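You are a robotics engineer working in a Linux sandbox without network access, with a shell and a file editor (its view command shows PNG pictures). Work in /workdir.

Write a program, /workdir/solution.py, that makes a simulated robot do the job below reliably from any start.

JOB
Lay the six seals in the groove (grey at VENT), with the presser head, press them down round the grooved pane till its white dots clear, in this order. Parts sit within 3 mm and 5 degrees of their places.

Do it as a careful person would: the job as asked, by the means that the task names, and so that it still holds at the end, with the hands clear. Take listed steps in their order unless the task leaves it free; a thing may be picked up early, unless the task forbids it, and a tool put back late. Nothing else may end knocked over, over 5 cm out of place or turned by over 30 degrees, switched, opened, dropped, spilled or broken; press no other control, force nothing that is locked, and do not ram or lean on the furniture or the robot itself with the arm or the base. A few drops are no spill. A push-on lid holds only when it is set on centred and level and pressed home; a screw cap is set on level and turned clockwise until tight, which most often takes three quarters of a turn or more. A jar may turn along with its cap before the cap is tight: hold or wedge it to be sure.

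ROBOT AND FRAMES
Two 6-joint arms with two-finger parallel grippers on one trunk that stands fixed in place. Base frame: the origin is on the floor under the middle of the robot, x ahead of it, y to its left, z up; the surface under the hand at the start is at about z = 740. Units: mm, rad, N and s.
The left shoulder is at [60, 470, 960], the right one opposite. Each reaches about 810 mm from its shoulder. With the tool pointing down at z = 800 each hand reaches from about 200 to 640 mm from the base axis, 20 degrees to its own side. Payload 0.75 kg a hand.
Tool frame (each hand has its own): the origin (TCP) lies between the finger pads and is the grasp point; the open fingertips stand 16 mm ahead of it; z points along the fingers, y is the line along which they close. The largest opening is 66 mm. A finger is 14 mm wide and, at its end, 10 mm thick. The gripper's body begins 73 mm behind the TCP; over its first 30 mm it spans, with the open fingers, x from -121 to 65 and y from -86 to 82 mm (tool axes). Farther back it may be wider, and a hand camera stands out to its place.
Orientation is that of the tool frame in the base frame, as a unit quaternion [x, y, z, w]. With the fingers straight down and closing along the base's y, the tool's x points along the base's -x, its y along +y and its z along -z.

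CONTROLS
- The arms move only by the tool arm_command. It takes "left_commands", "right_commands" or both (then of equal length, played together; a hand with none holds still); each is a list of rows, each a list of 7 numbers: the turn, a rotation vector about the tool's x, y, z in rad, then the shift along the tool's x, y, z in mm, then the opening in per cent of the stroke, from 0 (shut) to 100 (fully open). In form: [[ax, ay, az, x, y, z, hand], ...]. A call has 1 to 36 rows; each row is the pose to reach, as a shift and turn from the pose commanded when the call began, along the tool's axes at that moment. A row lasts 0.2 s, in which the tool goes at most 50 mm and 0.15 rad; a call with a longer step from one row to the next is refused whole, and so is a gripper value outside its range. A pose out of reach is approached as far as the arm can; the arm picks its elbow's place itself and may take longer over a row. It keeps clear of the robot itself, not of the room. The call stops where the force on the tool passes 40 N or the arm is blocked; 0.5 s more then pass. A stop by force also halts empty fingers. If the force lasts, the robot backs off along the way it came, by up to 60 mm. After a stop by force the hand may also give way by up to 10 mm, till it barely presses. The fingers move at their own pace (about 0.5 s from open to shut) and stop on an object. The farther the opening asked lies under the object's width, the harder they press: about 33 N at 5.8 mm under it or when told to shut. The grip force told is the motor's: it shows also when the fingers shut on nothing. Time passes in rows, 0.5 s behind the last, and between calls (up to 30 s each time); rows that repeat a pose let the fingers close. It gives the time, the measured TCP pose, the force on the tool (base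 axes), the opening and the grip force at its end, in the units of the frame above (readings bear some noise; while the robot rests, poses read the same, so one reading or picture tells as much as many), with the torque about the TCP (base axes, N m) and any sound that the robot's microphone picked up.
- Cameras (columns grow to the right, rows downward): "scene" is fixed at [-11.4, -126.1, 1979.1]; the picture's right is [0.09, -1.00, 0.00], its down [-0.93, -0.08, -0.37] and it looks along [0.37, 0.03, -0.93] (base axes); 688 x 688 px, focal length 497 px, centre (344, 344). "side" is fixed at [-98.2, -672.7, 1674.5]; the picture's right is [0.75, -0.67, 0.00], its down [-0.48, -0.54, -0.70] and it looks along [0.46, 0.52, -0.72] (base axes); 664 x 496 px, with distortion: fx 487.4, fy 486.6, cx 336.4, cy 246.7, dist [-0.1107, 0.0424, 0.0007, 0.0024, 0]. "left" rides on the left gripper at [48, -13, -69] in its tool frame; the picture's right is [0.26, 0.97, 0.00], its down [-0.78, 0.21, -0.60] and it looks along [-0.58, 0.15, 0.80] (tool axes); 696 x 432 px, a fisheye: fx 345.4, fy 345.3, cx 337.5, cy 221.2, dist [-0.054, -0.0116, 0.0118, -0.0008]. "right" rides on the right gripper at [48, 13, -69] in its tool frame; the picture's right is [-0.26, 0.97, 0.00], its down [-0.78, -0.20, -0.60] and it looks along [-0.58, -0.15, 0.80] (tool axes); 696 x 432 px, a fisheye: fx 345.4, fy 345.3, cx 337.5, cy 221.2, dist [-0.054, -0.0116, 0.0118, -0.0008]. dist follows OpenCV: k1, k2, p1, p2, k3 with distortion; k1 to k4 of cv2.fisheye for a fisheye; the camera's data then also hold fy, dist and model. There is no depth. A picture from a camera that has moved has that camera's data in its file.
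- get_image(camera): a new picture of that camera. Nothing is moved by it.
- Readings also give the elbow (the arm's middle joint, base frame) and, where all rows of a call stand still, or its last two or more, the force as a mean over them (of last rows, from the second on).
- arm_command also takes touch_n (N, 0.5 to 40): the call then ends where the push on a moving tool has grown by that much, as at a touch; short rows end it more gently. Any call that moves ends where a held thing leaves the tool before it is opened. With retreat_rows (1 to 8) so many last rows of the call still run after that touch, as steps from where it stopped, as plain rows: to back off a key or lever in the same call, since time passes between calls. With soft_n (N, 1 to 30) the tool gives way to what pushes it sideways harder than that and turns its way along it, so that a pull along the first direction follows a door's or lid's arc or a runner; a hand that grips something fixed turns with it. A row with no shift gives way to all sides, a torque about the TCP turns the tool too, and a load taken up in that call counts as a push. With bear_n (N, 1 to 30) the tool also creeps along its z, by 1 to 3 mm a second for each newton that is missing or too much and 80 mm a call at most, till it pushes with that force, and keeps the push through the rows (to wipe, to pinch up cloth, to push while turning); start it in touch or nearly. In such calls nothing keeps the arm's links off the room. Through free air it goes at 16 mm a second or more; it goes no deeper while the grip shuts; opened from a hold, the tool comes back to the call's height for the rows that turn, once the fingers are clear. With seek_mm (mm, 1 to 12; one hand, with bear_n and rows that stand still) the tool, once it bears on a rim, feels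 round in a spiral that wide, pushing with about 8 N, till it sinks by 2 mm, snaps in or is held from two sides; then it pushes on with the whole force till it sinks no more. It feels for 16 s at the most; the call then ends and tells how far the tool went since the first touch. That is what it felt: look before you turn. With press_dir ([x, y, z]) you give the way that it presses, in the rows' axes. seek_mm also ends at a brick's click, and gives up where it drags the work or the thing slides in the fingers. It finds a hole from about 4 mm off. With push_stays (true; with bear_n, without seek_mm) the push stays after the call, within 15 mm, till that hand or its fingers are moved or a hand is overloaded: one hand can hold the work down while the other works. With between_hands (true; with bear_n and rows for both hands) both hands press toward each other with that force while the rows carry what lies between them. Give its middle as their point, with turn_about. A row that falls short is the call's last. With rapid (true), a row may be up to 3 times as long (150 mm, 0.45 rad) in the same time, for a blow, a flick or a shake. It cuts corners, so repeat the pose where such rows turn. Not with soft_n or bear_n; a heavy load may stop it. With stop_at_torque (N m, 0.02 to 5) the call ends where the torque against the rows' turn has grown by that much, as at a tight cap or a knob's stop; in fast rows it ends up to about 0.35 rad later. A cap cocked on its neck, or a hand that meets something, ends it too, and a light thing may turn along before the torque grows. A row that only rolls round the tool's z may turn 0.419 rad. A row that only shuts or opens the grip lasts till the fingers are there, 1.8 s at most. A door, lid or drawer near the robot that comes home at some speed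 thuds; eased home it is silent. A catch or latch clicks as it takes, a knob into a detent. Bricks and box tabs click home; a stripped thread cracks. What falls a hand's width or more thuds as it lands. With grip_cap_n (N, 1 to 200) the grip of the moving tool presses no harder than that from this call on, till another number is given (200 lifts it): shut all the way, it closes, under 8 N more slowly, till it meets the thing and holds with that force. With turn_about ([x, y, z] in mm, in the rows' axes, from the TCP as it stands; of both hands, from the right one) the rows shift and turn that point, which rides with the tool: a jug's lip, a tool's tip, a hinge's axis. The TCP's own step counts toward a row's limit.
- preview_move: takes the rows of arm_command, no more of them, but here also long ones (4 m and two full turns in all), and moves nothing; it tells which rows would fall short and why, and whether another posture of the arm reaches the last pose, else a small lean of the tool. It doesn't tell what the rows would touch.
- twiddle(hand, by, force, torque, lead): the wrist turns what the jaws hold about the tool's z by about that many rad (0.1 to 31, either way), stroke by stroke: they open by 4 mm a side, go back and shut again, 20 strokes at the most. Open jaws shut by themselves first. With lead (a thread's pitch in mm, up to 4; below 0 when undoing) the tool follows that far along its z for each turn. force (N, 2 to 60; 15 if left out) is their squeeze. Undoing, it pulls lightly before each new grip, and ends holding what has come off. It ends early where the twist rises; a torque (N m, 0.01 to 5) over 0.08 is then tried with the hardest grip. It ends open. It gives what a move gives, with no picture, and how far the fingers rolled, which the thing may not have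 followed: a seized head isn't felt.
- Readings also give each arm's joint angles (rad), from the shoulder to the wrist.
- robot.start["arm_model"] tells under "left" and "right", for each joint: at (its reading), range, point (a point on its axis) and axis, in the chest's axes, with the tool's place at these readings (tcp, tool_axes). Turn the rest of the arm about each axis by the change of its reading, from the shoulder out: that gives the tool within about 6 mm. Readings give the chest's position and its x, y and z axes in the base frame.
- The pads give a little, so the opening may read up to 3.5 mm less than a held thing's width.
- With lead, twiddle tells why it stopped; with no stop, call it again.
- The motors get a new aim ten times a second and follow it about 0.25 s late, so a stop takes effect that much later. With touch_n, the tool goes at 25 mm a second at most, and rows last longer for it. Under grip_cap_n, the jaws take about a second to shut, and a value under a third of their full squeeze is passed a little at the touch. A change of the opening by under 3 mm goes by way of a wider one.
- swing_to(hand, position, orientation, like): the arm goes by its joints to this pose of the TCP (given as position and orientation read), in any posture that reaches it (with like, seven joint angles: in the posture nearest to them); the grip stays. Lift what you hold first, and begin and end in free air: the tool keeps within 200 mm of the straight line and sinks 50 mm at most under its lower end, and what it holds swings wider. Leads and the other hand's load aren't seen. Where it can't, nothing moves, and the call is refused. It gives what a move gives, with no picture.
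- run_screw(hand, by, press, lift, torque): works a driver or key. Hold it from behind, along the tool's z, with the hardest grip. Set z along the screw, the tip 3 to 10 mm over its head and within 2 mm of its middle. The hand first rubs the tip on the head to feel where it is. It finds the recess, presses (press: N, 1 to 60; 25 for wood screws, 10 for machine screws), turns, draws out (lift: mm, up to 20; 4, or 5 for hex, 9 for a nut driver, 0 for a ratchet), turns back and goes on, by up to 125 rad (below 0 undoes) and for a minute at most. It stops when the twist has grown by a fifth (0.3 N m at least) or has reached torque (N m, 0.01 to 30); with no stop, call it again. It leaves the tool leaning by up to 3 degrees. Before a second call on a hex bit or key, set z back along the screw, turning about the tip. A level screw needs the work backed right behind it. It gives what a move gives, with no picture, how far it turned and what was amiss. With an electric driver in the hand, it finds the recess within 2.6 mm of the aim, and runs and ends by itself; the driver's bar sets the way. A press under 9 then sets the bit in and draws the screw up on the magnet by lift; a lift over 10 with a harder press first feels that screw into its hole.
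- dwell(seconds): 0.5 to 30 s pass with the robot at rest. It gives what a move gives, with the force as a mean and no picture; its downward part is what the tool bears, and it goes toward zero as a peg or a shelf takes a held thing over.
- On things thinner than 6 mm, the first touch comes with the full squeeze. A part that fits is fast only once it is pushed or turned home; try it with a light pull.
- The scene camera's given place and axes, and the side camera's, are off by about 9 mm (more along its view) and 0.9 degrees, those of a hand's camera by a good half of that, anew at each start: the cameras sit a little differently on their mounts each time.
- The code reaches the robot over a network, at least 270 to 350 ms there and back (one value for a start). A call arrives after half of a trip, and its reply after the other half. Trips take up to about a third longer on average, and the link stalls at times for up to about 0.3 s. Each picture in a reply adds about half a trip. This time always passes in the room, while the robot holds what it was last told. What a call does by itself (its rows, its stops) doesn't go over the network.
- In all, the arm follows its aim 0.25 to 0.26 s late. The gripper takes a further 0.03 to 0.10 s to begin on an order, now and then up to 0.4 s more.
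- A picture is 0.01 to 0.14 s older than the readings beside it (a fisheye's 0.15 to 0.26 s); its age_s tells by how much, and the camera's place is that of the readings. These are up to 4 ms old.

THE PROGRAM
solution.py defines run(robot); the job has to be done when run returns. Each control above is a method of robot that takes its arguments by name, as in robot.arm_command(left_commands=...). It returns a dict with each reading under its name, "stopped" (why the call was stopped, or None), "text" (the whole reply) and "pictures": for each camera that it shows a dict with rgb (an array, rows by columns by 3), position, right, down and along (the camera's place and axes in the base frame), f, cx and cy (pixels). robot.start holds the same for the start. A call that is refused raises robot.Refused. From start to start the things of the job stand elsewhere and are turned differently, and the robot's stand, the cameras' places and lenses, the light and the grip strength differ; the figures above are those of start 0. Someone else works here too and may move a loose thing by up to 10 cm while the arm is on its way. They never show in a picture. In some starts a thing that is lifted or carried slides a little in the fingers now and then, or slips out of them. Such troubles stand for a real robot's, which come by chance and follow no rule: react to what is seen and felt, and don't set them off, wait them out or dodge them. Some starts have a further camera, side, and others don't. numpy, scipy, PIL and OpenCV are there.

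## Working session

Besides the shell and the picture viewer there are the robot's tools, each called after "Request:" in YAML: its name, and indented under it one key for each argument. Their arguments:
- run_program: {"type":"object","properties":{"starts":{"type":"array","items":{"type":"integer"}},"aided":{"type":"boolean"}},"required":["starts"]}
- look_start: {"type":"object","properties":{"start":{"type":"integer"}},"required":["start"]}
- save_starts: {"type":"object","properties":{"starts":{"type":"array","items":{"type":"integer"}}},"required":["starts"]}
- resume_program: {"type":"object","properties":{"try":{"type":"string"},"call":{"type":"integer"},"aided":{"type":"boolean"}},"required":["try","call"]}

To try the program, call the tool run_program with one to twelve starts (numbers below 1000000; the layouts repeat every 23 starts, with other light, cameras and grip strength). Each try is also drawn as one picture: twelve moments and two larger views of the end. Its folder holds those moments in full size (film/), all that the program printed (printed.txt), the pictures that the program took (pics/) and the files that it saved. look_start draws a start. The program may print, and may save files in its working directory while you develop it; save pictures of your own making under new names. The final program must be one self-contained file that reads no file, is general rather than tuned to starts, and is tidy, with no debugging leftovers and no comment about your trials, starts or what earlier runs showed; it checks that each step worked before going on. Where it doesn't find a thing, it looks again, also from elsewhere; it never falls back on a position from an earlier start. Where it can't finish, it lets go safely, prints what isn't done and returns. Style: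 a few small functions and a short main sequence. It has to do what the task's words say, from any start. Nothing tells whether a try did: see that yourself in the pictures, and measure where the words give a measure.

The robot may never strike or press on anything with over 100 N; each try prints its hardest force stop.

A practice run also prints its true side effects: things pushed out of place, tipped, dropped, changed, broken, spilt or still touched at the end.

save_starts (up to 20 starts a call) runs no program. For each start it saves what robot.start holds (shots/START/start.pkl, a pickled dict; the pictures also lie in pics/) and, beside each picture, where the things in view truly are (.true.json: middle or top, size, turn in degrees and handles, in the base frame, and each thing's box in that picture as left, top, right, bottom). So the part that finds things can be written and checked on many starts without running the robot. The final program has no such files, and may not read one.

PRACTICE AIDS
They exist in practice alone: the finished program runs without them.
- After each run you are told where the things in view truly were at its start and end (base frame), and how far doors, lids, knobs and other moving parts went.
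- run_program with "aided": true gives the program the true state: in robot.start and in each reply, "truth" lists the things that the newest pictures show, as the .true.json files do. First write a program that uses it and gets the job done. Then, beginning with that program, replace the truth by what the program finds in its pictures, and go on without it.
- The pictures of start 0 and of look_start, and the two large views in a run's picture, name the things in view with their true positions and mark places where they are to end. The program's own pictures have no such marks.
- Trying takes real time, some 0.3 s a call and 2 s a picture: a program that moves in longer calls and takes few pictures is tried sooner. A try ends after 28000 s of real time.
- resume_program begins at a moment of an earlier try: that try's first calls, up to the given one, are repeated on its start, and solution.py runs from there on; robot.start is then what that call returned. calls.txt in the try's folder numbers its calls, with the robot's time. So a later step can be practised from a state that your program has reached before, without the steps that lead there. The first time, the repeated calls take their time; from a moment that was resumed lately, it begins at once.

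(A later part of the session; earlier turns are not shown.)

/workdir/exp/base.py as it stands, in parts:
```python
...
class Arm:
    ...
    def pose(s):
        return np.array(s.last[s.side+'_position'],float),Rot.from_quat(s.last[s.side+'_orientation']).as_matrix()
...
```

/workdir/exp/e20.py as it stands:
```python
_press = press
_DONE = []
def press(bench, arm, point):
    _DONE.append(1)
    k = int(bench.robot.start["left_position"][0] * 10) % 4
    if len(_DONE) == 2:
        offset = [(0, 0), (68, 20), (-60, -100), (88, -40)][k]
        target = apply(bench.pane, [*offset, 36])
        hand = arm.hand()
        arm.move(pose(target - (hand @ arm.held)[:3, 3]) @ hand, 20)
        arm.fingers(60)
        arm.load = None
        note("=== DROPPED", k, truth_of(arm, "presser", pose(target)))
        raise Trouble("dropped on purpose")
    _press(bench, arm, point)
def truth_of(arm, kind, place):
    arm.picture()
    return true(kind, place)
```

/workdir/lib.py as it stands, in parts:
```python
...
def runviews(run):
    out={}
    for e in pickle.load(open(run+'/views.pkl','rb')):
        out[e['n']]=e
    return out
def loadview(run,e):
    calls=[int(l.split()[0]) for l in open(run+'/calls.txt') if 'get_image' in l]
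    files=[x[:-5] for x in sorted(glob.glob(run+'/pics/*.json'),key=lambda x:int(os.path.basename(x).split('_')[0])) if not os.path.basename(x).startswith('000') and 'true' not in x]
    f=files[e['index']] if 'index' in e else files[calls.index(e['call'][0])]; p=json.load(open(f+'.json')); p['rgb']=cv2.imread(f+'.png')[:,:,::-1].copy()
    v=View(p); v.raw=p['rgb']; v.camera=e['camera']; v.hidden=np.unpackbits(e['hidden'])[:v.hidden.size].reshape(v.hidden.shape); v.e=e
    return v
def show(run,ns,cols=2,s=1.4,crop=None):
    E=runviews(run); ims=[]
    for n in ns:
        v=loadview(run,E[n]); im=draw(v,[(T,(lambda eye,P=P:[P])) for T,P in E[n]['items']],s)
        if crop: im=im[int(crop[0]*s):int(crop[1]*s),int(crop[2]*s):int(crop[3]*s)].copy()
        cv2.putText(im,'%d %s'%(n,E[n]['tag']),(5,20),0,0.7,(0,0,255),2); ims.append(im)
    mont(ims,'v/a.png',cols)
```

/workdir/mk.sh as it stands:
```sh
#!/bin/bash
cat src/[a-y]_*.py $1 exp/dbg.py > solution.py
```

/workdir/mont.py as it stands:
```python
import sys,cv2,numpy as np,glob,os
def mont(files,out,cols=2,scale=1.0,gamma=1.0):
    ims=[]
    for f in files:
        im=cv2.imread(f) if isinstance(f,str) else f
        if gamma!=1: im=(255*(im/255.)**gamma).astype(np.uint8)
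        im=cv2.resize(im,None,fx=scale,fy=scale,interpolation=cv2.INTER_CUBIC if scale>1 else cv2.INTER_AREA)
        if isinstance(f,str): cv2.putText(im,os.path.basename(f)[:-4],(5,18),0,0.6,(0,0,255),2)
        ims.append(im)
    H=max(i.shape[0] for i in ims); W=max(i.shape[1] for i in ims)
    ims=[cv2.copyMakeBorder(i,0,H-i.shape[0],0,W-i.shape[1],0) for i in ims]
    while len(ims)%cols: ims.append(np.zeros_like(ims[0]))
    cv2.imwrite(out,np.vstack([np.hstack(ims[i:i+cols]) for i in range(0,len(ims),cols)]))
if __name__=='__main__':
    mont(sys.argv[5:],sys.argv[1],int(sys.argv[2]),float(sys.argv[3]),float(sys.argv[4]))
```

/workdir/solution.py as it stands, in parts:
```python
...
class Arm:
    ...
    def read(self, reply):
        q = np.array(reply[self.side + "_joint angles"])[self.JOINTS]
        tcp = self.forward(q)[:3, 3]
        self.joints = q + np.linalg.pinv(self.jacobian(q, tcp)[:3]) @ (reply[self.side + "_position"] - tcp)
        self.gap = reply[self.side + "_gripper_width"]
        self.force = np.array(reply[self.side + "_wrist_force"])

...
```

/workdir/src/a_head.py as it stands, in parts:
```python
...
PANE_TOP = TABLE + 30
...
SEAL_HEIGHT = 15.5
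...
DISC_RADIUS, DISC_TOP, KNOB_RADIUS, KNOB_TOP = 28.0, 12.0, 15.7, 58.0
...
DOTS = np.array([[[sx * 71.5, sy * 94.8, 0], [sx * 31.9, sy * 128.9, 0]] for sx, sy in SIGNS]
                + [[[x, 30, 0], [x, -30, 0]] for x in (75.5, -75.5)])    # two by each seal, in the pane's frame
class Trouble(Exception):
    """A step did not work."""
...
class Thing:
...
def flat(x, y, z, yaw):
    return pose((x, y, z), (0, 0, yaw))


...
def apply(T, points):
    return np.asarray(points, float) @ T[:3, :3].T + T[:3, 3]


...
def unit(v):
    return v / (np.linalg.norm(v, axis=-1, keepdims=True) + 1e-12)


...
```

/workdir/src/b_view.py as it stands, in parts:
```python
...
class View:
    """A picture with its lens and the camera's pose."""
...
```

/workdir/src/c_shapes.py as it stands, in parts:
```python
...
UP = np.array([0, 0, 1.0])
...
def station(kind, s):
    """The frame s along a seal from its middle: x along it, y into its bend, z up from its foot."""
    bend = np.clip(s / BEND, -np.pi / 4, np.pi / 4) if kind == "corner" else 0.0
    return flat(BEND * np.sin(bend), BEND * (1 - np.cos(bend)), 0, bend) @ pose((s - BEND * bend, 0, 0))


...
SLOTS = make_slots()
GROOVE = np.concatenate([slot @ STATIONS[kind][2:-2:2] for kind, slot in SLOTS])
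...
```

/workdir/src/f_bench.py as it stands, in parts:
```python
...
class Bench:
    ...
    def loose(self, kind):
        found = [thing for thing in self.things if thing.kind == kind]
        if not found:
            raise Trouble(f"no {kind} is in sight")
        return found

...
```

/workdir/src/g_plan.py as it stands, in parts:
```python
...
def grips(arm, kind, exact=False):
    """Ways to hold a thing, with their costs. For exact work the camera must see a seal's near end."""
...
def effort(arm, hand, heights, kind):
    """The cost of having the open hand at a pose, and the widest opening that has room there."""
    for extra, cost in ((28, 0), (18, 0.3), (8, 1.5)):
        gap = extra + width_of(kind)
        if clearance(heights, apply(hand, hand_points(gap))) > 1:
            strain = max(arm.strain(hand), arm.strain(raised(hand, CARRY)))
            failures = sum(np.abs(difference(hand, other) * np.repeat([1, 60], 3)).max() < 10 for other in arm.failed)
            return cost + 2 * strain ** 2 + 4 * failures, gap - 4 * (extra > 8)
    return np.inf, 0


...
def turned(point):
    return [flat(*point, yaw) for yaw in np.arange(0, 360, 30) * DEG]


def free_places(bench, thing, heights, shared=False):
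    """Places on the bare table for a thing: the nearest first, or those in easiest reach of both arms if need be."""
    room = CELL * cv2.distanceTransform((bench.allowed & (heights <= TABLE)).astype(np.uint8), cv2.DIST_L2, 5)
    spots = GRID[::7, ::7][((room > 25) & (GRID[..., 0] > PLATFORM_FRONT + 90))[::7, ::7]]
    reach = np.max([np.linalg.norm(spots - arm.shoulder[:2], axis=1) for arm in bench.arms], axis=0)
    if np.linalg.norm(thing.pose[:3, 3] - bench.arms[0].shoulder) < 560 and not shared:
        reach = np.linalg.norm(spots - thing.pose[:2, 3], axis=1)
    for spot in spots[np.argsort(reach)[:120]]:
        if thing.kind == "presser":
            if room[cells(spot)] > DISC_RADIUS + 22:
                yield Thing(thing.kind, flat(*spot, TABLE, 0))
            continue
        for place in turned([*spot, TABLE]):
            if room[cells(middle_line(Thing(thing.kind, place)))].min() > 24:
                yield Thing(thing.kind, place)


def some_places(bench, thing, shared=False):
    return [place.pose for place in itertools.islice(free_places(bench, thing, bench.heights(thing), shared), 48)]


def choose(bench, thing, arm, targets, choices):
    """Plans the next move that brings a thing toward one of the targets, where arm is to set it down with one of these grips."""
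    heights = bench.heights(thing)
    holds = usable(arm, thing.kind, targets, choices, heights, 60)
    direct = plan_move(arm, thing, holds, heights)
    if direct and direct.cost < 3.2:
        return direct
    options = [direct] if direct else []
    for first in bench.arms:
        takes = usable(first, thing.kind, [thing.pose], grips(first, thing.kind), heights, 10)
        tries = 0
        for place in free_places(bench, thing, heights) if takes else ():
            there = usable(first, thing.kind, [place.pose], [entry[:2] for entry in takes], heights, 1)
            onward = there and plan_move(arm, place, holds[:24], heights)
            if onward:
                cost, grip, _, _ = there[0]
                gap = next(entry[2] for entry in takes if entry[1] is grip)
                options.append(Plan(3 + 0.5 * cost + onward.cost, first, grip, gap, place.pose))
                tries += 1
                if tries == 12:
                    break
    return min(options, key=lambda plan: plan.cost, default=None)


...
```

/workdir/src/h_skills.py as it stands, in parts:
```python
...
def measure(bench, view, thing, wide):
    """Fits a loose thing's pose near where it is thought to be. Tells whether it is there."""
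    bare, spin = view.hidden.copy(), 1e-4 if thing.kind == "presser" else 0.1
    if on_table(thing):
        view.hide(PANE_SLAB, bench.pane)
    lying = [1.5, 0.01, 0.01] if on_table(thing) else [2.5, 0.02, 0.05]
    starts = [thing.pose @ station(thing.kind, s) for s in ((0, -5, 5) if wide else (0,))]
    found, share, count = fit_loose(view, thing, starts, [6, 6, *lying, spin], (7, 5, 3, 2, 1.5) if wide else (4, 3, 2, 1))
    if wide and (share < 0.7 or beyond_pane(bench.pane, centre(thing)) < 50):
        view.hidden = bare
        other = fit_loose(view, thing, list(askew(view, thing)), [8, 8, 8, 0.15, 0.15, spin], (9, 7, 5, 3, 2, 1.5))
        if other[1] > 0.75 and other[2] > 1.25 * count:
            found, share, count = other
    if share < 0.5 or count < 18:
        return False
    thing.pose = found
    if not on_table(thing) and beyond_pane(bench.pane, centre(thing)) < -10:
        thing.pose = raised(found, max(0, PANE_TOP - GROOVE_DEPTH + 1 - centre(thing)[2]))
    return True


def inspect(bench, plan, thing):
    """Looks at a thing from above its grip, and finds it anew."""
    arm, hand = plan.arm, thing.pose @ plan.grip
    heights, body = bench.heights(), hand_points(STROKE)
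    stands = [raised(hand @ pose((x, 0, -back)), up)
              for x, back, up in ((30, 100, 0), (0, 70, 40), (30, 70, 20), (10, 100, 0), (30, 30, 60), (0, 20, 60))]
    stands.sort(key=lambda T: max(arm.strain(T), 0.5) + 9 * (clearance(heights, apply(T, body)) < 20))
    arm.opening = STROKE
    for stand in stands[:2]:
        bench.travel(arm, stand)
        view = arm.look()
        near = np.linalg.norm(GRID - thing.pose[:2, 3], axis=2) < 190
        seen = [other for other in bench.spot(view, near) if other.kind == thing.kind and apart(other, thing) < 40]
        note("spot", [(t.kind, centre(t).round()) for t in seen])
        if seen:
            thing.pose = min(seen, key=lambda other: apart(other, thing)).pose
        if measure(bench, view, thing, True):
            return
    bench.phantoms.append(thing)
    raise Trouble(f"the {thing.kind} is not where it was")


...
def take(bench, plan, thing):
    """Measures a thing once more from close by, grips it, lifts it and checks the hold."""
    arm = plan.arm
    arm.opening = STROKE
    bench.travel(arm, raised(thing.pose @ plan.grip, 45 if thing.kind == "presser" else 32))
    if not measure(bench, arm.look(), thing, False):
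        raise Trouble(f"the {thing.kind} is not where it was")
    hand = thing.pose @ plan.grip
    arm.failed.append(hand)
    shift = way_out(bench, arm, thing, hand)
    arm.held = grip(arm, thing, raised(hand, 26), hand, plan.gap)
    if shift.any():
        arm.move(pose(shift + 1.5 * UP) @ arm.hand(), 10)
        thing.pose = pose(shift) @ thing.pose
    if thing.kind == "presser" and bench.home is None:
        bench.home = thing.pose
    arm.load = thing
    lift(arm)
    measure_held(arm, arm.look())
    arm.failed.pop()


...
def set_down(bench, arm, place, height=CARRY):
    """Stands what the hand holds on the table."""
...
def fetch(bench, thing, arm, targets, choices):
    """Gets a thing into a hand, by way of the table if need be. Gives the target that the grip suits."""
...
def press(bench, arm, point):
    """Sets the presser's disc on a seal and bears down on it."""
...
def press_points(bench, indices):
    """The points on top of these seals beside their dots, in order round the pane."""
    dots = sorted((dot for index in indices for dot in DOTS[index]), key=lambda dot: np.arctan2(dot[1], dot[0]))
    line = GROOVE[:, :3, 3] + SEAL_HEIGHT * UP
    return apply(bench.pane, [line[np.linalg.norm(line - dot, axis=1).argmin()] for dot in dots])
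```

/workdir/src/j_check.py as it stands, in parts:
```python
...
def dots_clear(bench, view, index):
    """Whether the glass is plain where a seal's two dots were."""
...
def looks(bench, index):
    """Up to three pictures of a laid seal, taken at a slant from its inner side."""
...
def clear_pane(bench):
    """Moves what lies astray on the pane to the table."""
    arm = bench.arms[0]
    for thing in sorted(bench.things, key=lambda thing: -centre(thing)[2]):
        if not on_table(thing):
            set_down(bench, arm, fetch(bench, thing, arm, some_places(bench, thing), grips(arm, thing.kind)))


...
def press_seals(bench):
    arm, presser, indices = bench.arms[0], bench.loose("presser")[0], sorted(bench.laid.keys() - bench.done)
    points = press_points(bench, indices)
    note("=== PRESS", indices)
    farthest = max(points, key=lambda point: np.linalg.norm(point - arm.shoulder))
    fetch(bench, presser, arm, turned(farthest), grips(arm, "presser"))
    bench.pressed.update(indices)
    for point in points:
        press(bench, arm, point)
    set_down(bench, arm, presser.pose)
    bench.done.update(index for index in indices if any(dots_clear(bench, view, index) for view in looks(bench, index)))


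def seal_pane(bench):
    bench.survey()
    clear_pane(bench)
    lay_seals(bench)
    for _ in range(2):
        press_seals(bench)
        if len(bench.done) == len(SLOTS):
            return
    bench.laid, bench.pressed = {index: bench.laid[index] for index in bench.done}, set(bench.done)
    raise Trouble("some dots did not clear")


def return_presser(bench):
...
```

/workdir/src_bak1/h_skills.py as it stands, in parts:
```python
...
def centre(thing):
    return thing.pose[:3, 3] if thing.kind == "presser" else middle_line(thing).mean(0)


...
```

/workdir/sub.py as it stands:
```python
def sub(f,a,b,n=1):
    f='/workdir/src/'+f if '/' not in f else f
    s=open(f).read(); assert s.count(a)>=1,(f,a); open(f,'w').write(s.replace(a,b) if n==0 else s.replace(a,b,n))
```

```bash
cd /workdir && grep -v "   drive" runs/032_start14/out.txt | awk '/#471 /{f=1} f' | cut -c1-220 | grep -v -E "TOUCH|PRESS \[|SHADE|pane " | head -120
```

```text
#475 t1015 [v142] held 0.73 38 [-1.54  0.07 -0.01 -0.05 -1.08  0.01]
#481 t1025 [v143] held 0.78 40 [-1.26  0.06 -0.77 -0.37 -3.42  0.07]
#487 t1035 [v144] held 0.79 41 [-1.26  0.03 -0.8  -0.36 -3.55  0.06]
#493 t1045 [v145] held 0.81 43 [-1.43  0.09  4.77 -0.23 -2.24 -0.01]
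#493 t1045  TROUBLE the presser has slid in the fingers
#496 t1051 [v146] held 0.89 48 [ 0.51 -0.09 -0.92 -0.44 -2.57 -0.14]
#504 t1071  survey [('presser', [480.0, 105.0, 740.0])] {}
#507 t1081  spot [('presser', array([486., 105., 740.]))]
#507 t1081 [v147] measure presser 0.94 84 [ 3.5  -0.35  0.   -0.   -0.01 -0.  ] [489.5  104.65 740.  ] TRUE [489.0, 97.0, 769.0] yaw 153.0 tilt 0 z [740.0, 798.0]
#507 t1081  PLAN presser left 0.00 [-0.  0. 30.] lean 0.00 55.40 [531. 238. 782.]
#509 t1084 [v148] measure presser 0.85 76 [-1.37  0.78  0.72  0.   -0.    0.  ] [488.14 105.43 740.72] TRUE [489.0, 97.0, 769.0] yaw 153.0 tilt 0 z [740.0, 798.0]
#513 t1092  gripped 31.00 [-0.32 -0.28  1.96]
#514 t1095  STOP stopped in row 7 (left hand): the held thing left the tool; the commanded pose is now the measured one [0.3, -0.5, -0.1] [-0.7, -0.3, -0.2]
#514 t1095  TROUBLE stopped in row 7 (left hand): the held thing left the tool; the commanded pose is now the measured one
#520 t1110  survey [('presser', [477.0, 108.0, 740.0])] {}
#523 t1120  spot [('presser', array([486., 105., 740.]))]
#523 t1120 [v149] measure presser 0.94 84 [ 3.48  1.3   0.1  -0.   -0.01  0.  ] [489.48 106.3  740.1 ] TRUE [489.0, 99.0, 769.0] yaw 153.0 tilt 0 z [740.0, 798.0]
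#523 t1120  PLAN presser left 0.00 [-0. -0. 30.] lean 0.00 55.40 [531. 238. 782.]
#525 t1124 [v150] measure presser 0.90 81 [-0.85  0.31  0.13  0.   -0.01  0.  ] [488.63 106.61 740.24] TRUE [489.0, 99.0, 769.0] yaw 153.0 tilt 0 z [740.0, 798.0]
#529 t1132  gripped 31.20 [ 0.06 -0.94  2.38]
#531 t1134 [v151] held 0.82 40 [-0.16  0.   -1.01 -0.42 -2.92  0.03]
#533 t1138 [v152] held 0.68 36 [-0.71  0.15  0.47  0.16  2.25  0.03]
#539 t1148 [v153] held 0.68 34 [-0.49  0.12 -0.21 -0.09 -0.41 -0.01]
#545 t1158 [v154] held 0.69 34 [-0.21 -0.05 -0.93 -0.37 -2.98  0.03]
#551 t1168 [v155] held 0.70 35 [-0.71  0.08 -0.11  0.08 -0.92  0.  ]
#557 t1178 [v156] held 0.72 36 [-0.41 -0.04 -0.91 -0.3  -3.49  0.01]
#563 t1188 [v157] held 0.69 34 [-0.42 -0.01 -0.91 -0.35 -3.5   0.01]
#569 t1198 [v158] held 0.76 37 [-0.44 -0.05 -0.9  -0.29 -3.53  0.  ]
#575 t1208 [v159] held 0.76 37 [-0.45  0.   -0.86 -0.35 -3.36  0.  ]
#581 t1218 [v160] held 0.76 38 [-0.69  0.24 -0.07 -0.24 -0.76 -0.03]
#587 t1228 [v161] held 0.76 38 [-0.7   0.2  -0.04 -0.09 -0.64 -0.02]
#593 t1238 [v162] held 0.70 35 [-0.71  0.21 -0.04 -0.13 -0.73 -0.02]
#599 t1247 [v163] held 0.71 36 [-0.99  0.22  0.45  0.07  0.27 -0.02]
#605 t1259 [v164] held 0.78 38 [-0.44  0.05 -0.87 -0.43 -3.5   0.01]
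#612 t1273 [v165] DOT 0 127.42 132.86
#612 t1273 [v166] DOT 0 126.48 132.86
#614 t1278 [v167] DOT 1 130.59 138.05
#614 t1278 [v168] DOT 1 140.22 138.05
#617 t1287 [v169] DOT 2 126.20 129.41
#617 t1287 [v170] DOT 2 125.14 129.41
#620 t1298 [v171] DOT 3 133.49 143.51
#620 t1298 [v172] DOT 3 134.23 143.51
#623 t1306 [v173] DOT 4 140.17 153.58
#623 t1306 [v174] DOT 4 143.97 153.58
#626 t1315 [v175] DOT 5 134.93 145.22
#626 t1315 [v176] DOT 5 136.90 145.22
#626 t1315  === RETURN
#629 t1326  survey [('presser', [480.0, 102.0, 740.0])] {}
#632 t1334  spot [('presser', array([474.,  72., 740.]))]
#632 t1334 [v177] measure presser 0.26 20 [ 5.05  2.54  0.97 -0.   -0.   -0.  ] [479.05  74.54 740.97] TRUE [490.0, 95.0, 769.0] yaw 151.0 tilt 0 z [740.0, 798.0]
#632 t1334 [v178] measure presser 0.33 30 [-11.32 -39.56  28.01  -0.27  -0.12   0.  ] [462.68  32.44 768.01] TRUE [490.0, 95.0, 769.0] yaw 151.0 tilt 0 z [740.0, 798.0]
#634 t1337  spot []
#634 t1337 [v179] measure presser 0.24 12 [ 4.91  1.68  0.93 -0.   -0.    0.  ] [478.91  73.68 740.93] TRUE [490.0, 95.0, 769.0] yaw 151.0 tilt 0 z [740.0, 798.0]
#634 t1337 [v180] measure presser 0.39 24 [  1.78 -10.03  19.63  -0.19   0.04   0.02] [475.78  61.97 759.63] TRUE [490.0, 95.0, 769.0] yaw 151.0 tilt 0 z [740.0, 798.0]
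#634 t1337  TROUBLE the presser is not where it was
#634 t1337  === RETURN
#637 t1346  survey [('presser', [480.0, 102.0, 740.0])] {}
#640 t1354  spot [('presser', array([474.,  72., 740.]))]
#640 t1354 [v181] measure presser 0.28 22 [ 5.4   2.57  1.25 -0.   -0.    0.  ] [479.4   74.57 741.25] TRUE [490.0, 95.0, 769.0] yaw 151.0 tilt 0 z [740.0, 798.0]
#640 t1354 [v182] measure presser 0.30 27 [ -8.32 -10.29   8.66  -0.23   0.13  -0.02] [465.68  61.71 748.66] TRUE [490.0, 95.0, 769.0] yaw 151.0 tilt 0 z [740.0, 798.0]
#642 t1357  spot []
#642 t1357 [v183] measure presser 0.27 14 [ 4.8   1.8   1.42 -0.   -0.    0.  ] [478.8   73.8  741.42] TRUE [490.0, 95.0, 769.0] yaw 151.0 tilt 0 z [740.0, 798.0]
#642 t1357 [v184] measure presser 0.40 25 [ 1.79 -7.78 19.87 -0.14  0.03  0.02] [475.79  64.22 759.87] TRUE [490.0, 95.0, 769.0] yaw 151.0 tilt 0 z [740.0, 798.0]
#642 t1357  TROUBLE the presser is not where it was
#642 t1357  === RETURN
#645 t1366  survey [('presser', [480.0, 102.0, 740.0])] {}
#648 t1374  spot [('presser', array([474.,  72., 740.]))]
#648 t1374 [v185] measure presser 0.26 20 [ 5.27  1.49  1.6  -0.   -0.    0.  ] [479.27  73.49 741.6 ] TRUE [490.0, 95.0, 769.0] yaw 151.0 tilt 0 z [740.0, 798.0]
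#648 t1374 [v186] measure presser 0.32 29 [-5.33 -4.66  5.42 -0.16  0.1  -0.  ] [468.67  67.34 745.42] TRUE [490.0, 95.0, 769.0] yaw 151.0 tilt 0 z [740.0, 798.0]
#650 t1377  spot []
#650 t1377 [v187] measure presser 0.23 15 [ 8.65 21.   -2.06 -0.    0.   -0.  ] [482.65  93.   737.94] TRUE [490.0, 95.0, 769.0] yaw 151.0 tilt 0 z [740.0, 798.0]
#650 t1377 [v188] measure presser 0.36 28 [12.4  11.91 26.43  0.61 -0.3  -0.09] [486.4   83.91 766.43] TRUE [490.0, 95.0, 769.0] yaw 151.0 tilt 0 z [740.0, 798.0]
#650 t1377  TROUBLE the presser is not where it was
#650 t1377  === RETURN
#653 t1386  survey [('presser', [480.0, 102.0, 740.0])] {}
#656 t1395  spot [('presser', array([474.,  72., 740.]))]
#656 t1395 [v189] measure presser 0.28 21 [-1.19  3.05  1.99  0.    0.   -0.  ] [472.81  75.05 741.99] TRUE [490.0, 95.0, 769.0] yaw 151.0 tilt 0 z [740.0, 798.0]
#656 t1395 [v190] measure presser 0.31 28 [-5.32 -5.49  7.79 -0.04  0.02 -0.  ] [468.68  66.51 747.79] TRUE [490.0, 95.0, 769.0] yaw 151.0 tilt 0 z [740.0, 798.0]
#658 t1398  spot []
#658 t1398 [v191] measure presser 0.27 13 [-1.89  5.19  1.71  0.    0.   -0.  ] [472.11  77.19 741.71] TRUE [490.0, 95.0, 769.0] yaw 151.0 tilt 0 z [740.0, 798.0]
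#658 t1398 [v192] measure presser 0.36 28 [15.18 13.82 22.25  0.53 -0.35 -0.08] [489.18  85.82 762.25] TRUE [490.0, 95.0, 769.0] yaw 151.0 tilt 0 z [740.0, 798.0]
#658 t1398  TROUBLE the presser is not where it was
```

```bash
cd /workdir && awk '/^#25[3-9] /' runs/032_start15/out.txt | cut -c1-260; grep -E "gripped|TROUBLE|PLAN presser|measure presser" runs/032_start15/out.txt | tail -22 | cut -c1-220;  grep -E "gripped|TROUBLE|PLAN presser|measure presser" runs/032_start11/out.txt | tail -32 | cut -c1-220
```

```text
#253 t569  spot [('presser', array([297., -75., 740.]))]
#253 t569 [v96] measure presser 0.88 79 [-1.5  -0.34 -0.71 -0.01 -0.01 -0.  ] [295.5  -75.34 739.29] TRUE [294.0, -74.0, 769.0] yaw -19.0 tilt 0 z [740.0, 798.0]
#253 t569  PLAN presser left 0.24 [ 1.  2. 32.] lean 9.00 55.40 [428. 195. 782.]
#254 t573     drive l [297. -72. 815.] bow 0 err [ 1.5  1.  -1. ] [0.5 0.  0. ] way [  27  217 -245   44   31 -249] dq [ -2   7 -11  -4  12   1] lag [  4  -8  13  15 -14  -5] F [-9 18  0] w 65.90
#255 t573 [v97] measure presser 0.85 76 [-0.2  -0.19  0.6  -0.01  0.   -0.  ] [295.3  -75.53 739.89] TRUE [294.0, -74.0, 769.0] yaw -19.0 tilt 0 z [740.0, 798.0]
#256 t576     drive l [296. -72. 797.] bow 0.00 err [ 0.2  0.1 -0.1] [ 0.1 -0.2 -0.1] way [ -1  10  44  15 -69 -13] dq [ 1  1 -1 -4  1  1] lag [ -1  -5  22  16 -18  -5] F [ 2 -5  4] w 54.90
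#257 t578     drive l [296. -71. 770.] bow 0.00 err [ 0.2  1.9 -1. ] [0.2 0.2 0.1] way [ -1  41  10   7 -51  -7] dq [-2 -2  8  2 -2 -2] lag [  0  -2  13  12 -16  -3] F [-3  6  3] w 54.90
#258 t580  gripped 53.00 [ 1.28  0.56 -2.26]
#258 t580  TROUBLE the fingers missed the presser
#259 t581  STOP stopped in row 1 (left hand): the held thing left the tool; the commanded pose is now the measured one [4.1, -10.7, 1.3] [1.2, -0.4, -0.5]
#259 t581  TROUBLE stopped in row 1 (left hand): the held thing left the tool; the commanded pose is now the measured one
#315 t736 [v124] measure presser 0.86 77 [ 0.38 -2.46 -0.47 -0.01 -0.01 -0.  ] [297.38 -83.46 739.53] TRUE [296.0, -82.0, 769.0] yaw -26.0 tilt 0 z [740.0, 798.0]
#315 t736  PLAN presser left 0.24 [-1.  2. 32.] lean 9.00 55.40 [428. 195. 782.]
#317 t739 [v125] measure presser 0.91 81 [ 0.09  1.16  0.47 -0.01 -0.01 -0.  ] [297.47 -82.29 740.01] TRUE [296.0, -82.0, 769.0] yaw -26.0 tilt 0 z [740.0, 798.0]
#321 t746  gripped 31.50 [ 0.53 -0.4   2.01]
#332 t767  TROUBLE dropped on purpose
#337 t784 [v128] measure presser 0.87 77 [ 2.81 -0.9  -0.7  -0.   -0.02 -0.  ] [323.81 230.1  769.3 ] TRUE [321.0, 230.0, 799.0] yaw 22.0 tilt 0 z [770.0, 828.0]
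#337 t784 [v129] measure presser 0.88 78 [ 3.21 -0.86 -1.86 -0.   -0.02 -0.  ] [324.21 230.14 768.14] TRUE [321.0, 230.0, 799.0] yaw 22.0 tilt 0 z [770.0, 828.0]
#337 t784  PLAN presser left 0.00 [-0.  0. 30.] lean 0.00 55.40 [270.  87. 740.]
#339 t790 [v130] measure presser 0.75 67 [-0.79  0.17  0.73 -0.   -0.   -0.  ] [323.02 230.27 770.03] TRUE [321.0, 230.0, 799.0] yaw 22.0 tilt 0 z [770.0, 828.0]
#342 t797  gripped 31.70 [ 0.83 -1.27  1.63]
#353 t814 [v133] measure presser 0.93 84 [ 2.03 -1.58 -0.4  -0.   -0.01 -0.  ] [272.03  85.42 739.6 ] TRUE [270.0, 86.0, 769.0] yaw 23.0 tilt 0 z [740.0, 798.0]
#353 t814  PLAN presser left 0.00 [-0.  0. 30.] lean 0.00 55.40 [428. 195. 782.]
#355 t817 [v134] measure presser 0.88 79 [-0.59  0.75  0.71  0.   -0.01  0.  ] [271.44  86.17 740.31] TRUE [270.0, 86.0, 769.0] yaw 23.0 tilt 0 z [740.0, 798.0]
#358 t824  gripped 31.50 [ 0.56 -2.03  1.94]
#461 t1029 [v161] measure presser 0.93 84 [ 0.56  0.54 -0.15 -0.   -0.01 -0.  ] [273.56  84.54 739.85] TRUE [272.0, 85.0, 769.0] yaw 27.0 tilt 0 z [740.0, 798.0]
#461 t1029  PLAN presser left 3.78 [-0.  0. 30.] lean 0.00 55.40 [291.  66. 740.]
#463 t1032 [v162] measure presser 0.89 80 [-0.8   0.04  0.54  0.   -0.01  0.  ] [272.76  84.57 740.4 ] TRUE [272.0, 85.0, 769.0] yaw 27.0 tilt 0 z [740.0, 798.0]
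#467 t1040  gripped 31.20 [-0.25 -2.13  1.85]
#481 t1071 [v165] measure presser 0.81 73 [-7.98 -3.18 -1.21  0.   -0.    0.  ] [292.02  65.82 738.79] TRUE [290.0, 65.0, 769.0] yaw 28.0 tilt 0 z [740.0, 798.0]
#481 t1071  PLAN presser right 0.78 [-6. -4. 34.] lean 27.00 55.40 [605. -82. 738.]
#483 t1074 [v166] measure presser 0.81 73 [ 0.3   0.12 -0.16  0.   -0.01 -0.  ] [292.31  65.94 738.63] TRUE [290.0, 65.0, 769.0] yaw 28.0 tilt 0 z [740.0, 798.0]
#488 t1082  gripped 31.60 [1.31 0.18 0.27]
#223 t457 [v81] measure presser 0.84 76 [ 3.47  1.13 -0.64 -0.   -0.01  0.  ] [552.47 -82.87 739.36] TRUE [552.0, -87.0, 769.0] yaw -143.0 tilt 0 z [740.0, 798.0]
#223 t457  PLAN presser right 3.24 [-5. -1. 33.] lean 18.00 55.40 [291.   3. 740.]
#225 t460 [v82] measure presser 0.80 72 [ 0.83 -0.62 -0.54  0.   -0.01  0.  ] [553.29 -83.48 738.83] TRUE [552.0, -87.0, 769.0] yaw -143.0 tilt 0 z [740.0, 798.0]
#231 t470  gripped 53.40 [-0.18 -0.39 -5.51]
#231 t470  TROUBLE the fingers missed the presser
#258 t548 [v95] measure presser 0.84 76 [-1.72 -1.44 -0.84 -0.   -0.01  0.  ] [556.28 -82.44 739.16] TRUE [555.0, -87.0, 769.0] yaw -140.0 tilt 0 z [740.0, 798.0]
#258 t548  PLAN presser right 3.24 [-4. -2. 33.] lean 18.00 55.40 [291.   3. 740.]
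#260 t552 [v96] measure presser 0.82 74 [ 0.57  0.09 -0.48  0.   -0.01  0.  ] [556.84 -82.35 738.68] TRUE [555.0, -87.0, 769.0] yaw -140.0 tilt 0 z [740.0, 798.0]
#265 t560  gripped 31.30 [0.23 0.34 0.71]
#279 t594 [v99] measure presser 0.94 84 [ 1.11 -1.32  0.14 -0.   -0.01  0.  ] [295.11   1.68 740.14] TRUE [292.0, 0.0, 769.0] yaw -138.0 tilt 0 z [740.0, 798.0]
#279 t594  PLAN presser left 0.00 [-0.  0. 30.] lean 0.00 55.40 [461. 235. 782.]
#281 t597 [v100] measure presser 0.88 78 [-0.41  0.97  0.18  0.   -0.01  0.  ] [294.7    2.65 740.33] TRUE [292.0, 0.0, 769.0] yaw -138.0 tilt 0 z [740.0, 798.0]
#285 t604  gripped 31.40 [ 1.37 -0.68  2.91]
#296 t624  TROUBLE dropped on purpose
#301 t639 [v103] measure presser 0.83 74 [ 2.45  0.13 -0.51 -0.   -0.01 -0.  ] [428.45 351.13 769.49] TRUE [429.0, 346.0, 799.0] yaw -117.0 tilt 0 z [770.0, 828.0]
#301 t639 [v104] measure presser 0.85 76 [ 3.03  0.21 -2.44 -0.   -0.01  0.  ] [429.03 351.21 767.56] TRUE [429.0, 346.0, 799.0] yaw -117.0 tilt 0 z [770.0, 828.0]
#301 t639  PLAN presser left 0.00 [-0.  0. 30.] lean 0.00 55.40 [522. 486. 740.]
#303 t645 [v105] measure presser 0.79 70 [-0.58 -0.05  0.13  0.   -0.01  0.  ] [427.87 351.08 769.62] TRUE [429.0, 346.0, 799.0] yaw -117.0 tilt 0 z [770.0, 828.0]
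#307 t652  gripped 31.30 [0.92 0.2  2.06]
#318 t669 [v108] measure presser 0.94 82 [ 1.39 -0.8  -0.43 -0.   -0.01 -0.  ] [523.39 485.2  739.57] TRUE [526.0, 479.0, 769.0] yaw -117.0 tilt 0 z [740.0, 798.0]
#318 t669  PLAN presser left 0.00 [-0.  0. 30.] lean 0.00 55.40 [461. 235. 782.]
#320 t671 [v109] measure presser 0.81 72 [-0.4   0.24 -0.01  0.   -0.01  0.  ] [522.99 485.43 739.56] TRUE [526.0, 479.0, 769.0] yaw -117.0 tilt 0 z [740.0, 798.0]
#324 t679  gripped 31.10 [ 0.77 -0.63  2.33]
#325 t682  TROUBLE stopped in row 7 (left hand): the held thing left the tool; the commanded pose is now the measured one
#332 t698 [v110] measure presser 0.93 83 [ 2.96 -0.74 -0.38  0.   -0.01  0.  ] [515.96 485.26 739.62] TRUE [519.0, 479.0, 769.0] yaw -118.0 tilt 0 z [740.0, 798.0]
#332 t698  PLAN presser left 0.00 [-0. -0. 30.] lean 0.00 55.40 [461. 235. 782.]
#334 t702 [v111] measure presser 0.87 77 [-0.38  0.23  0.18  0.   -0.01  0.  ] [515.58 485.49 739.8 ] TRUE [519.0, 479.0, 769.0] yaw -118.0 tilt 0 z [740.0, 798.0]
#338 t709  gripped 31.60 [1.41 0.3  1.33]
#438 t900  TROUBLE no way was found to take the presser
#447 t920  TROUBLE no way was found to take the presser
#457 t943  TROUBLE no way was found to take the presser
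#467 t966  TROUBLE no way was found to take the presser
```

```bash
cd /workdir && export OMP_NUM_THREADS=1 OPENBLAS_NUM_THREADS=1 && python3 -c "
from lib import *
show('runs/032_start14',[177,179,187,147],2,1.2)
"; awk '/^#6(29|3[0-4]) /' runs/032_start14/out.txt | cut -c1-260
```

```text
#629 t1326  survey [('presser', [480.0, 102.0, 740.0])] {}
#631 t1334     drive r [447.  10. 839.] bow 0 err [-6.6  7.7 15.4] [ 0.9 -0.6  0.9] way [ 1657   918  -591   991  -859 -1349] dq [ 15 -28   3  -4   6   9] lag [  1  19 -16 -14  -7   8] F [-9 -9  4] w 66.10
#632 t1334  spot [('presser', array([474.,  72., 740.]))]
#632 t1334 [v177] measure presser 0.26 20 [ 5.05  2.54  0.97 -0.   -0.   -0.  ] [479.05  74.54 740.97] TRUE [490.0, 95.0, 769.0] yaw 151.0 tilt 0 z [740.0, 798.0]
#632 t1334 [v178] measure presser 0.33 30 [-11.32 -39.56  28.01  -0.27  -0.12   0.  ] [462.68  32.44 768.01] TRUE [490.0, 95.0, 769.0] yaw 151.0 tilt 0 z [740.0, 798.0]
#633 t1337     drive r [462.  44. 865.] bow 0 err [-2.2  0.4  1.8] [-0.1 -0.3  0.1] way [  27   70 -241 -294   94  354] dq [ 5 -8 10 -5 -7  2] lag [  1  22 -24 -17  10  16] F [-10 -12   2] w 66.10
#634 t1337  spot []
#634 t1337 [v179] measure presser 0.24 12 [ 4.91  1.68  0.93 -0.   -0.    0.  ] [478.91  73.68 740.93] TRUE [490.0, 95.0, 769.0] yaw 151.0 tilt 0 z [740.0, 798.0]
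#634 t1337 [v180] measure presser 0.39 24 [  1.78 -10.03  19.63  -0.19   0.04   0.02] [475.78  61.97 759.63] TRUE [490.0, 95.0, 769.0] yaw 151.0 tilt 0 z [740.0, 798.0]
#634 t1337  TROUBLE the presser is not where it was
#634 t1337  === RETURN
```

View /workdir/v/a.png

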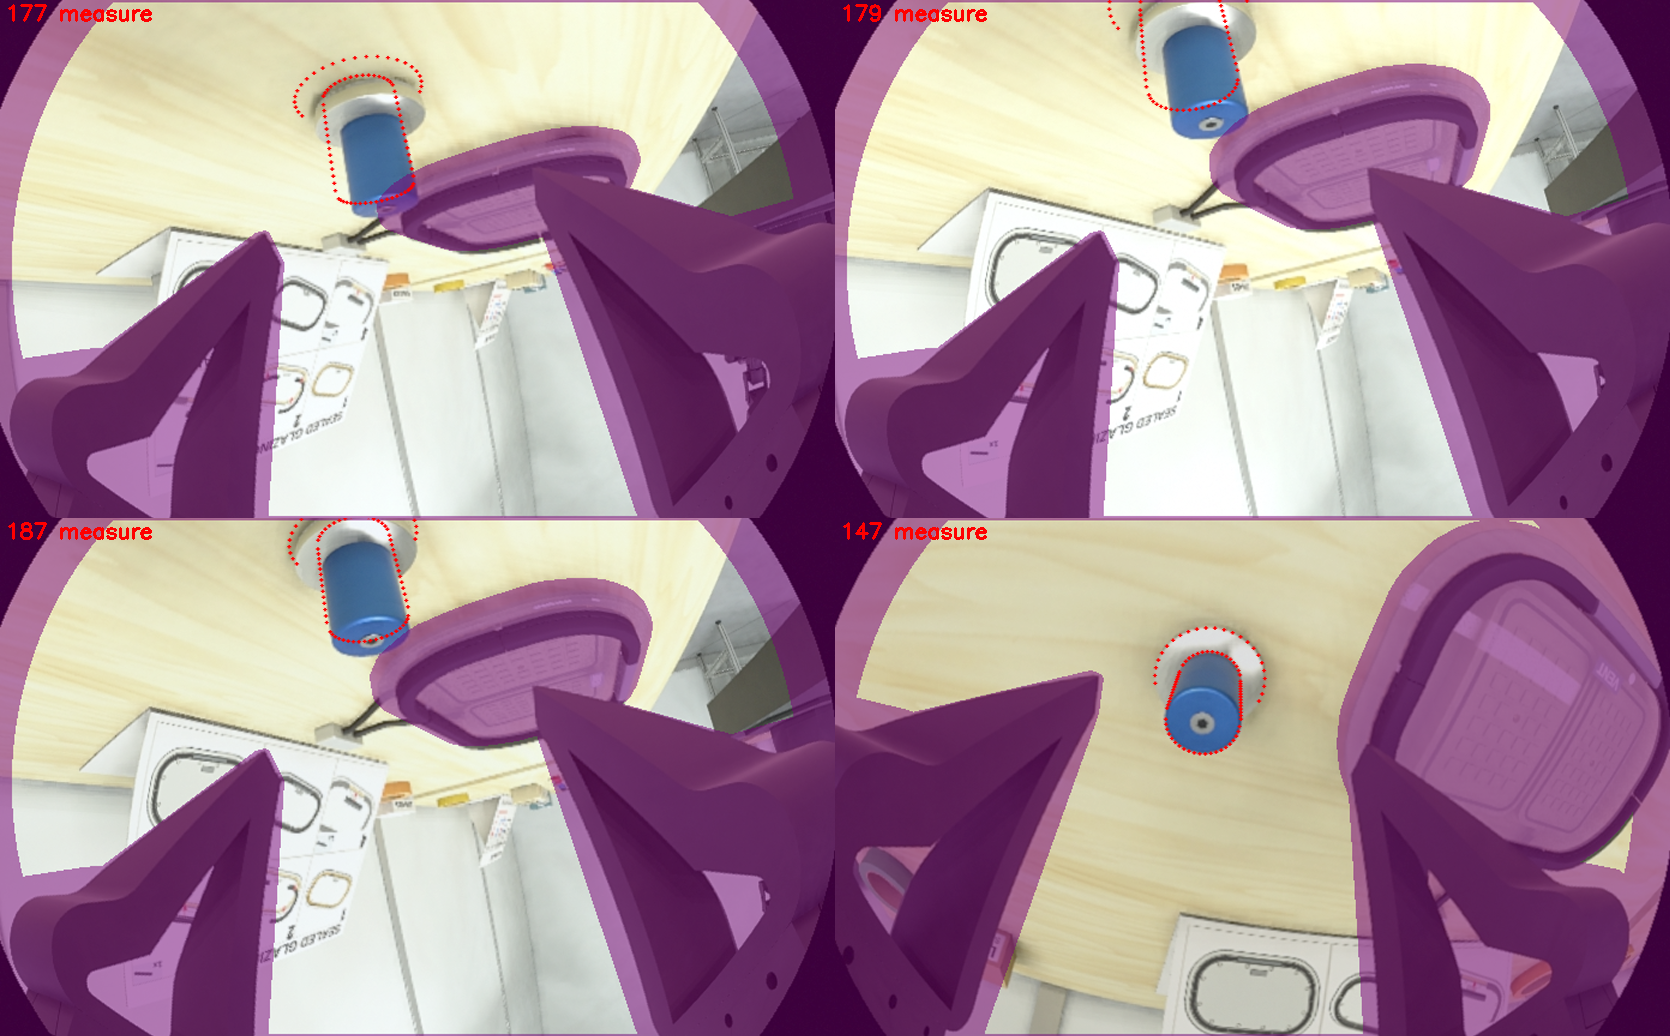

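```bash
cd /workdir && cp -r src src_bak5 && python3 - <<'E'
from sub import sub
# shared places
sub('g_plan.py','''def free_places(bench, thing, heights, shared=False):
    """Places on the bare table for a thing: the nearest first, or those in easiest reach of both arms if need be."""''','''def free_places(bench, thing, heights, shared):
    """Places on the bare table for a thing: the nearest first, or those in easiest reach of both arms."""''')
sub('g_plan.py','''    reach = np.max([np.linalg.norm(spots - arm.shoulder[:2], axis=1) for arm in bench.arms], axis=0)
    if np.linalg.norm(thing.pose[:3, 3] - bench.arms[0].shoulder) < 560 and not shared:
        reach = np.linalg.norm(spots - thing.pose[:2, 3], axis=1)
''','''    origins = [arm.shoulder for arm in bench.arms] if shared else [thing.pose[:3, 3]]
    reach = np.max([np.linalg.norm(spots - origin[:2], axis=1) for origin in origins], axis=0)
''')
sub('g_plan.py','''def some_places(bench, thing, shared=False):''','''def some_places(bench, thing, shared):''')
sub('g_plan.py','''        tries = 0
        for place in free_places(bench, thing, heights) if takes else ():''','''        tries, shared = 0, first is not arm or np.linalg.norm(thing.pose[:3, 3] - arm.shoulder) > 560
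        for place in free_places(bench, thing, heights, shared) if takes else ():''')
sub('g_plan.py','''            return cost + 2 * strain ** 2 + 4 * failures, gap - 4 * (extra > 8)''','''            return cost + 2 * strain ** 2 + 4 * failures, min(gap - 4 * (extra > 8), 2 * DISC_RADIUS - 9)''')
sub('j_check.py','''            set_down(bench, arm, fetch(bench, thing, arm, some_places(bench, thing), grips(arm, thing.kind)))''','''            places = some_places(bench, thing, shared=thing.kind == "presser")
            set_down(bench, arm, fetch(bench, thing, arm, places, grips(arm, thing.kind)))''')
# presser starts
sub('h_skills.py','''    starts = [thing.pose @ station(thing.kind, s) for s in ((0, -5, 5) if wide else (0,))]
''','''    starts = [thing.pose @ station(thing.kind, s) for s in ((0, -5, 5) if wide else (0,))]
    if wide and thing.kind == "presser":
        sight_line = unit((thing.pose - view.camera)[:3, 3] * [1, 1, 0])
        starts += [pose(far * sight_line) @ thing.pose for far in (-24, -12, 12, 24, 36)]
''')
sub('h_skills.py','''    bench.phantoms.append(thing)
    raise Trouble(f"the {thing.kind} is not where it was")''','''    arm.failed.append(hand)
    bench.phantoms.append(thing)
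    raise Trouble(f"the {thing.kind} is not where it was")''')
sub('h_skills.py','''    """The points on top of these seals beside their dots, in order round the pane."""
    dots = sorted((dot for index in indices for dot in DOTS[index]), key=lambda dot: np.arctan2(dot[1], dot[0]))
    line = GROOVE[:, :3, 3] + SEAL_HEIGHT * UP
    return apply(bench.pane, [line[np.linalg.norm(line - dot, axis=1).argmin()] for dot in dots])''','''    """The points on top of these seals beside their dots, in order round the pane, each with its seal's index."""
    dots = sorted((np.arctan2(dot[1], dot[0]), index, dot) for index in indices for dot in DOTS[index])
    line = GROOVE[:, :3, 3] + SEAL_HEIGHT * UP
    return [(index, apply(bench.pane, line[np.linalg.norm(line - dot, axis=1).argmin()])) for _, index, dot in dots]''')
sub('j_check.py','''    arm, presser, indices = bench.arms[0], bench.loose("presser")[0], sorted(bench.laid.keys() - bench.done)
    points = press_points(bench, indices)
    note("=== PRESS", indices)
    farthest = max(points, key=lambda point: np.linalg.norm(point - arm.shoulder))
    fetch(bench, presser, arm, turned(farthest), grips(arm, "presser"))
    bench.pressed.update(indices)
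    for point in points:
        press(bench, arm, point)
    set_down(bench, arm, presser.pose)
    bench.done.update(index for index in indices if any(dots_clear(bench, view, index) for view in looks(bench, index)))
''','''    arm, presser = bench.arms[0], bench.loose("presser")[0]
    points = press_points(bench, bench.laid.keys() - bench.done)
    note("=== PRESS", bench.laid.keys() - bench.done)
    farthest = max((point for _, point in points), key=lambda point: np.linalg.norm(point - arm.shoulder))
    fetch(bench, presser, arm, turned(farthest), grips(arm, "presser"))
    for index, point in points:
        bench.pressed.add(index)
        press(bench, arm, point)
    set_down(bench, arm, presser.pose)


def all_dots_clear(bench):
    for index in sorted(bench.pressed - bench.done):
        if any(dots_clear(bench, view, index) for view in looks(bench, index)):
            bench.done.add(index)
    return len(bench.done) == len(SLOTS)
''')
sub('j_check.py','''    for _ in range(2):
        press_seals(bench)
        if len(bench.done) == len(SLOTS):
            return
    bench.laid, bench.pressed = {index: bench.laid[index] for index in bench.done}, set(bench.done)
    raise Trouble("some dots did not clear")
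''','''    for _ in range(2):
        if all_dots_clear(bench):
            return
        press_seals(bench)
    if not all_dots_clear(bench):
        bench.laid, bench.pressed = {index: bench.laid[index] for index in bench.done}, set(bench.done)
        raise Trouble("some dots did not clear")
''')
E
export OMP_NUM_THREADS=1 OPENBLAS_NUM_THREADS=1
cat > t_pm.py <<'E'
from lib import *
run='runs/032_start14'; E=runviews(run)
class B: pass
b=B(); b.pane=flat(450,337,PANE_TOP,0)
def note(*a,**k): print(*a)
import lib; lib.note=note; lib.true=lambda *a:''
for n in (177,179,181,187):
    v=loadview(run,E[n]); v.hidden=View({'rgb':v.raw,'right':[1,0,0],'down':[0,1,0],'along':[0,0,1],'position':[0,0,0],'f':v.focal[0],'cx':v.centre[0],'cy':v.centre[1],'model':'fisheye','dist':v.dist}).hidden
    t=Thing('presser',flat(474,72,740,0))
    print(n,lib.measure(b,v,t,True),t.pose[:3,3])
E
python3 t_pm.py
```

```text
measure presser 0.75 54 [15.45 33.47 -1.01 -0.   -0.    0.  ] [489.45 105.47 738.99] 
177 True [489.45 105.47 738.99]
measure presser 0.8 60 [14.67 32.75 -1.87  0.   -0.    0.  ] [488.67 104.75 738.13] 
179 True [488.67 104.75 738.13]
measure presser 0.75 54 [15.82 33.36 -0.7  -0.   -0.    0.  ] [489.82 105.36 739.3 ] 
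181 True [489.82 105.36 739.3 ]
measure presser 0.7837837837837838 58 [14.36 32.91 -1.4   0.   -0.    0.  ] [488.36 104.91 738.6 ] 
187 True [488.36 104.91 738.6 ]
```

```bash
cd /workdir && ./mk.sh exp/e20.py && python3 -c "import ast;ast.parse(open('solution.py').read())" && df -h /workdir | tail -1
```

```text
/dev/vda        252G  2.8G   79G   4% /
```

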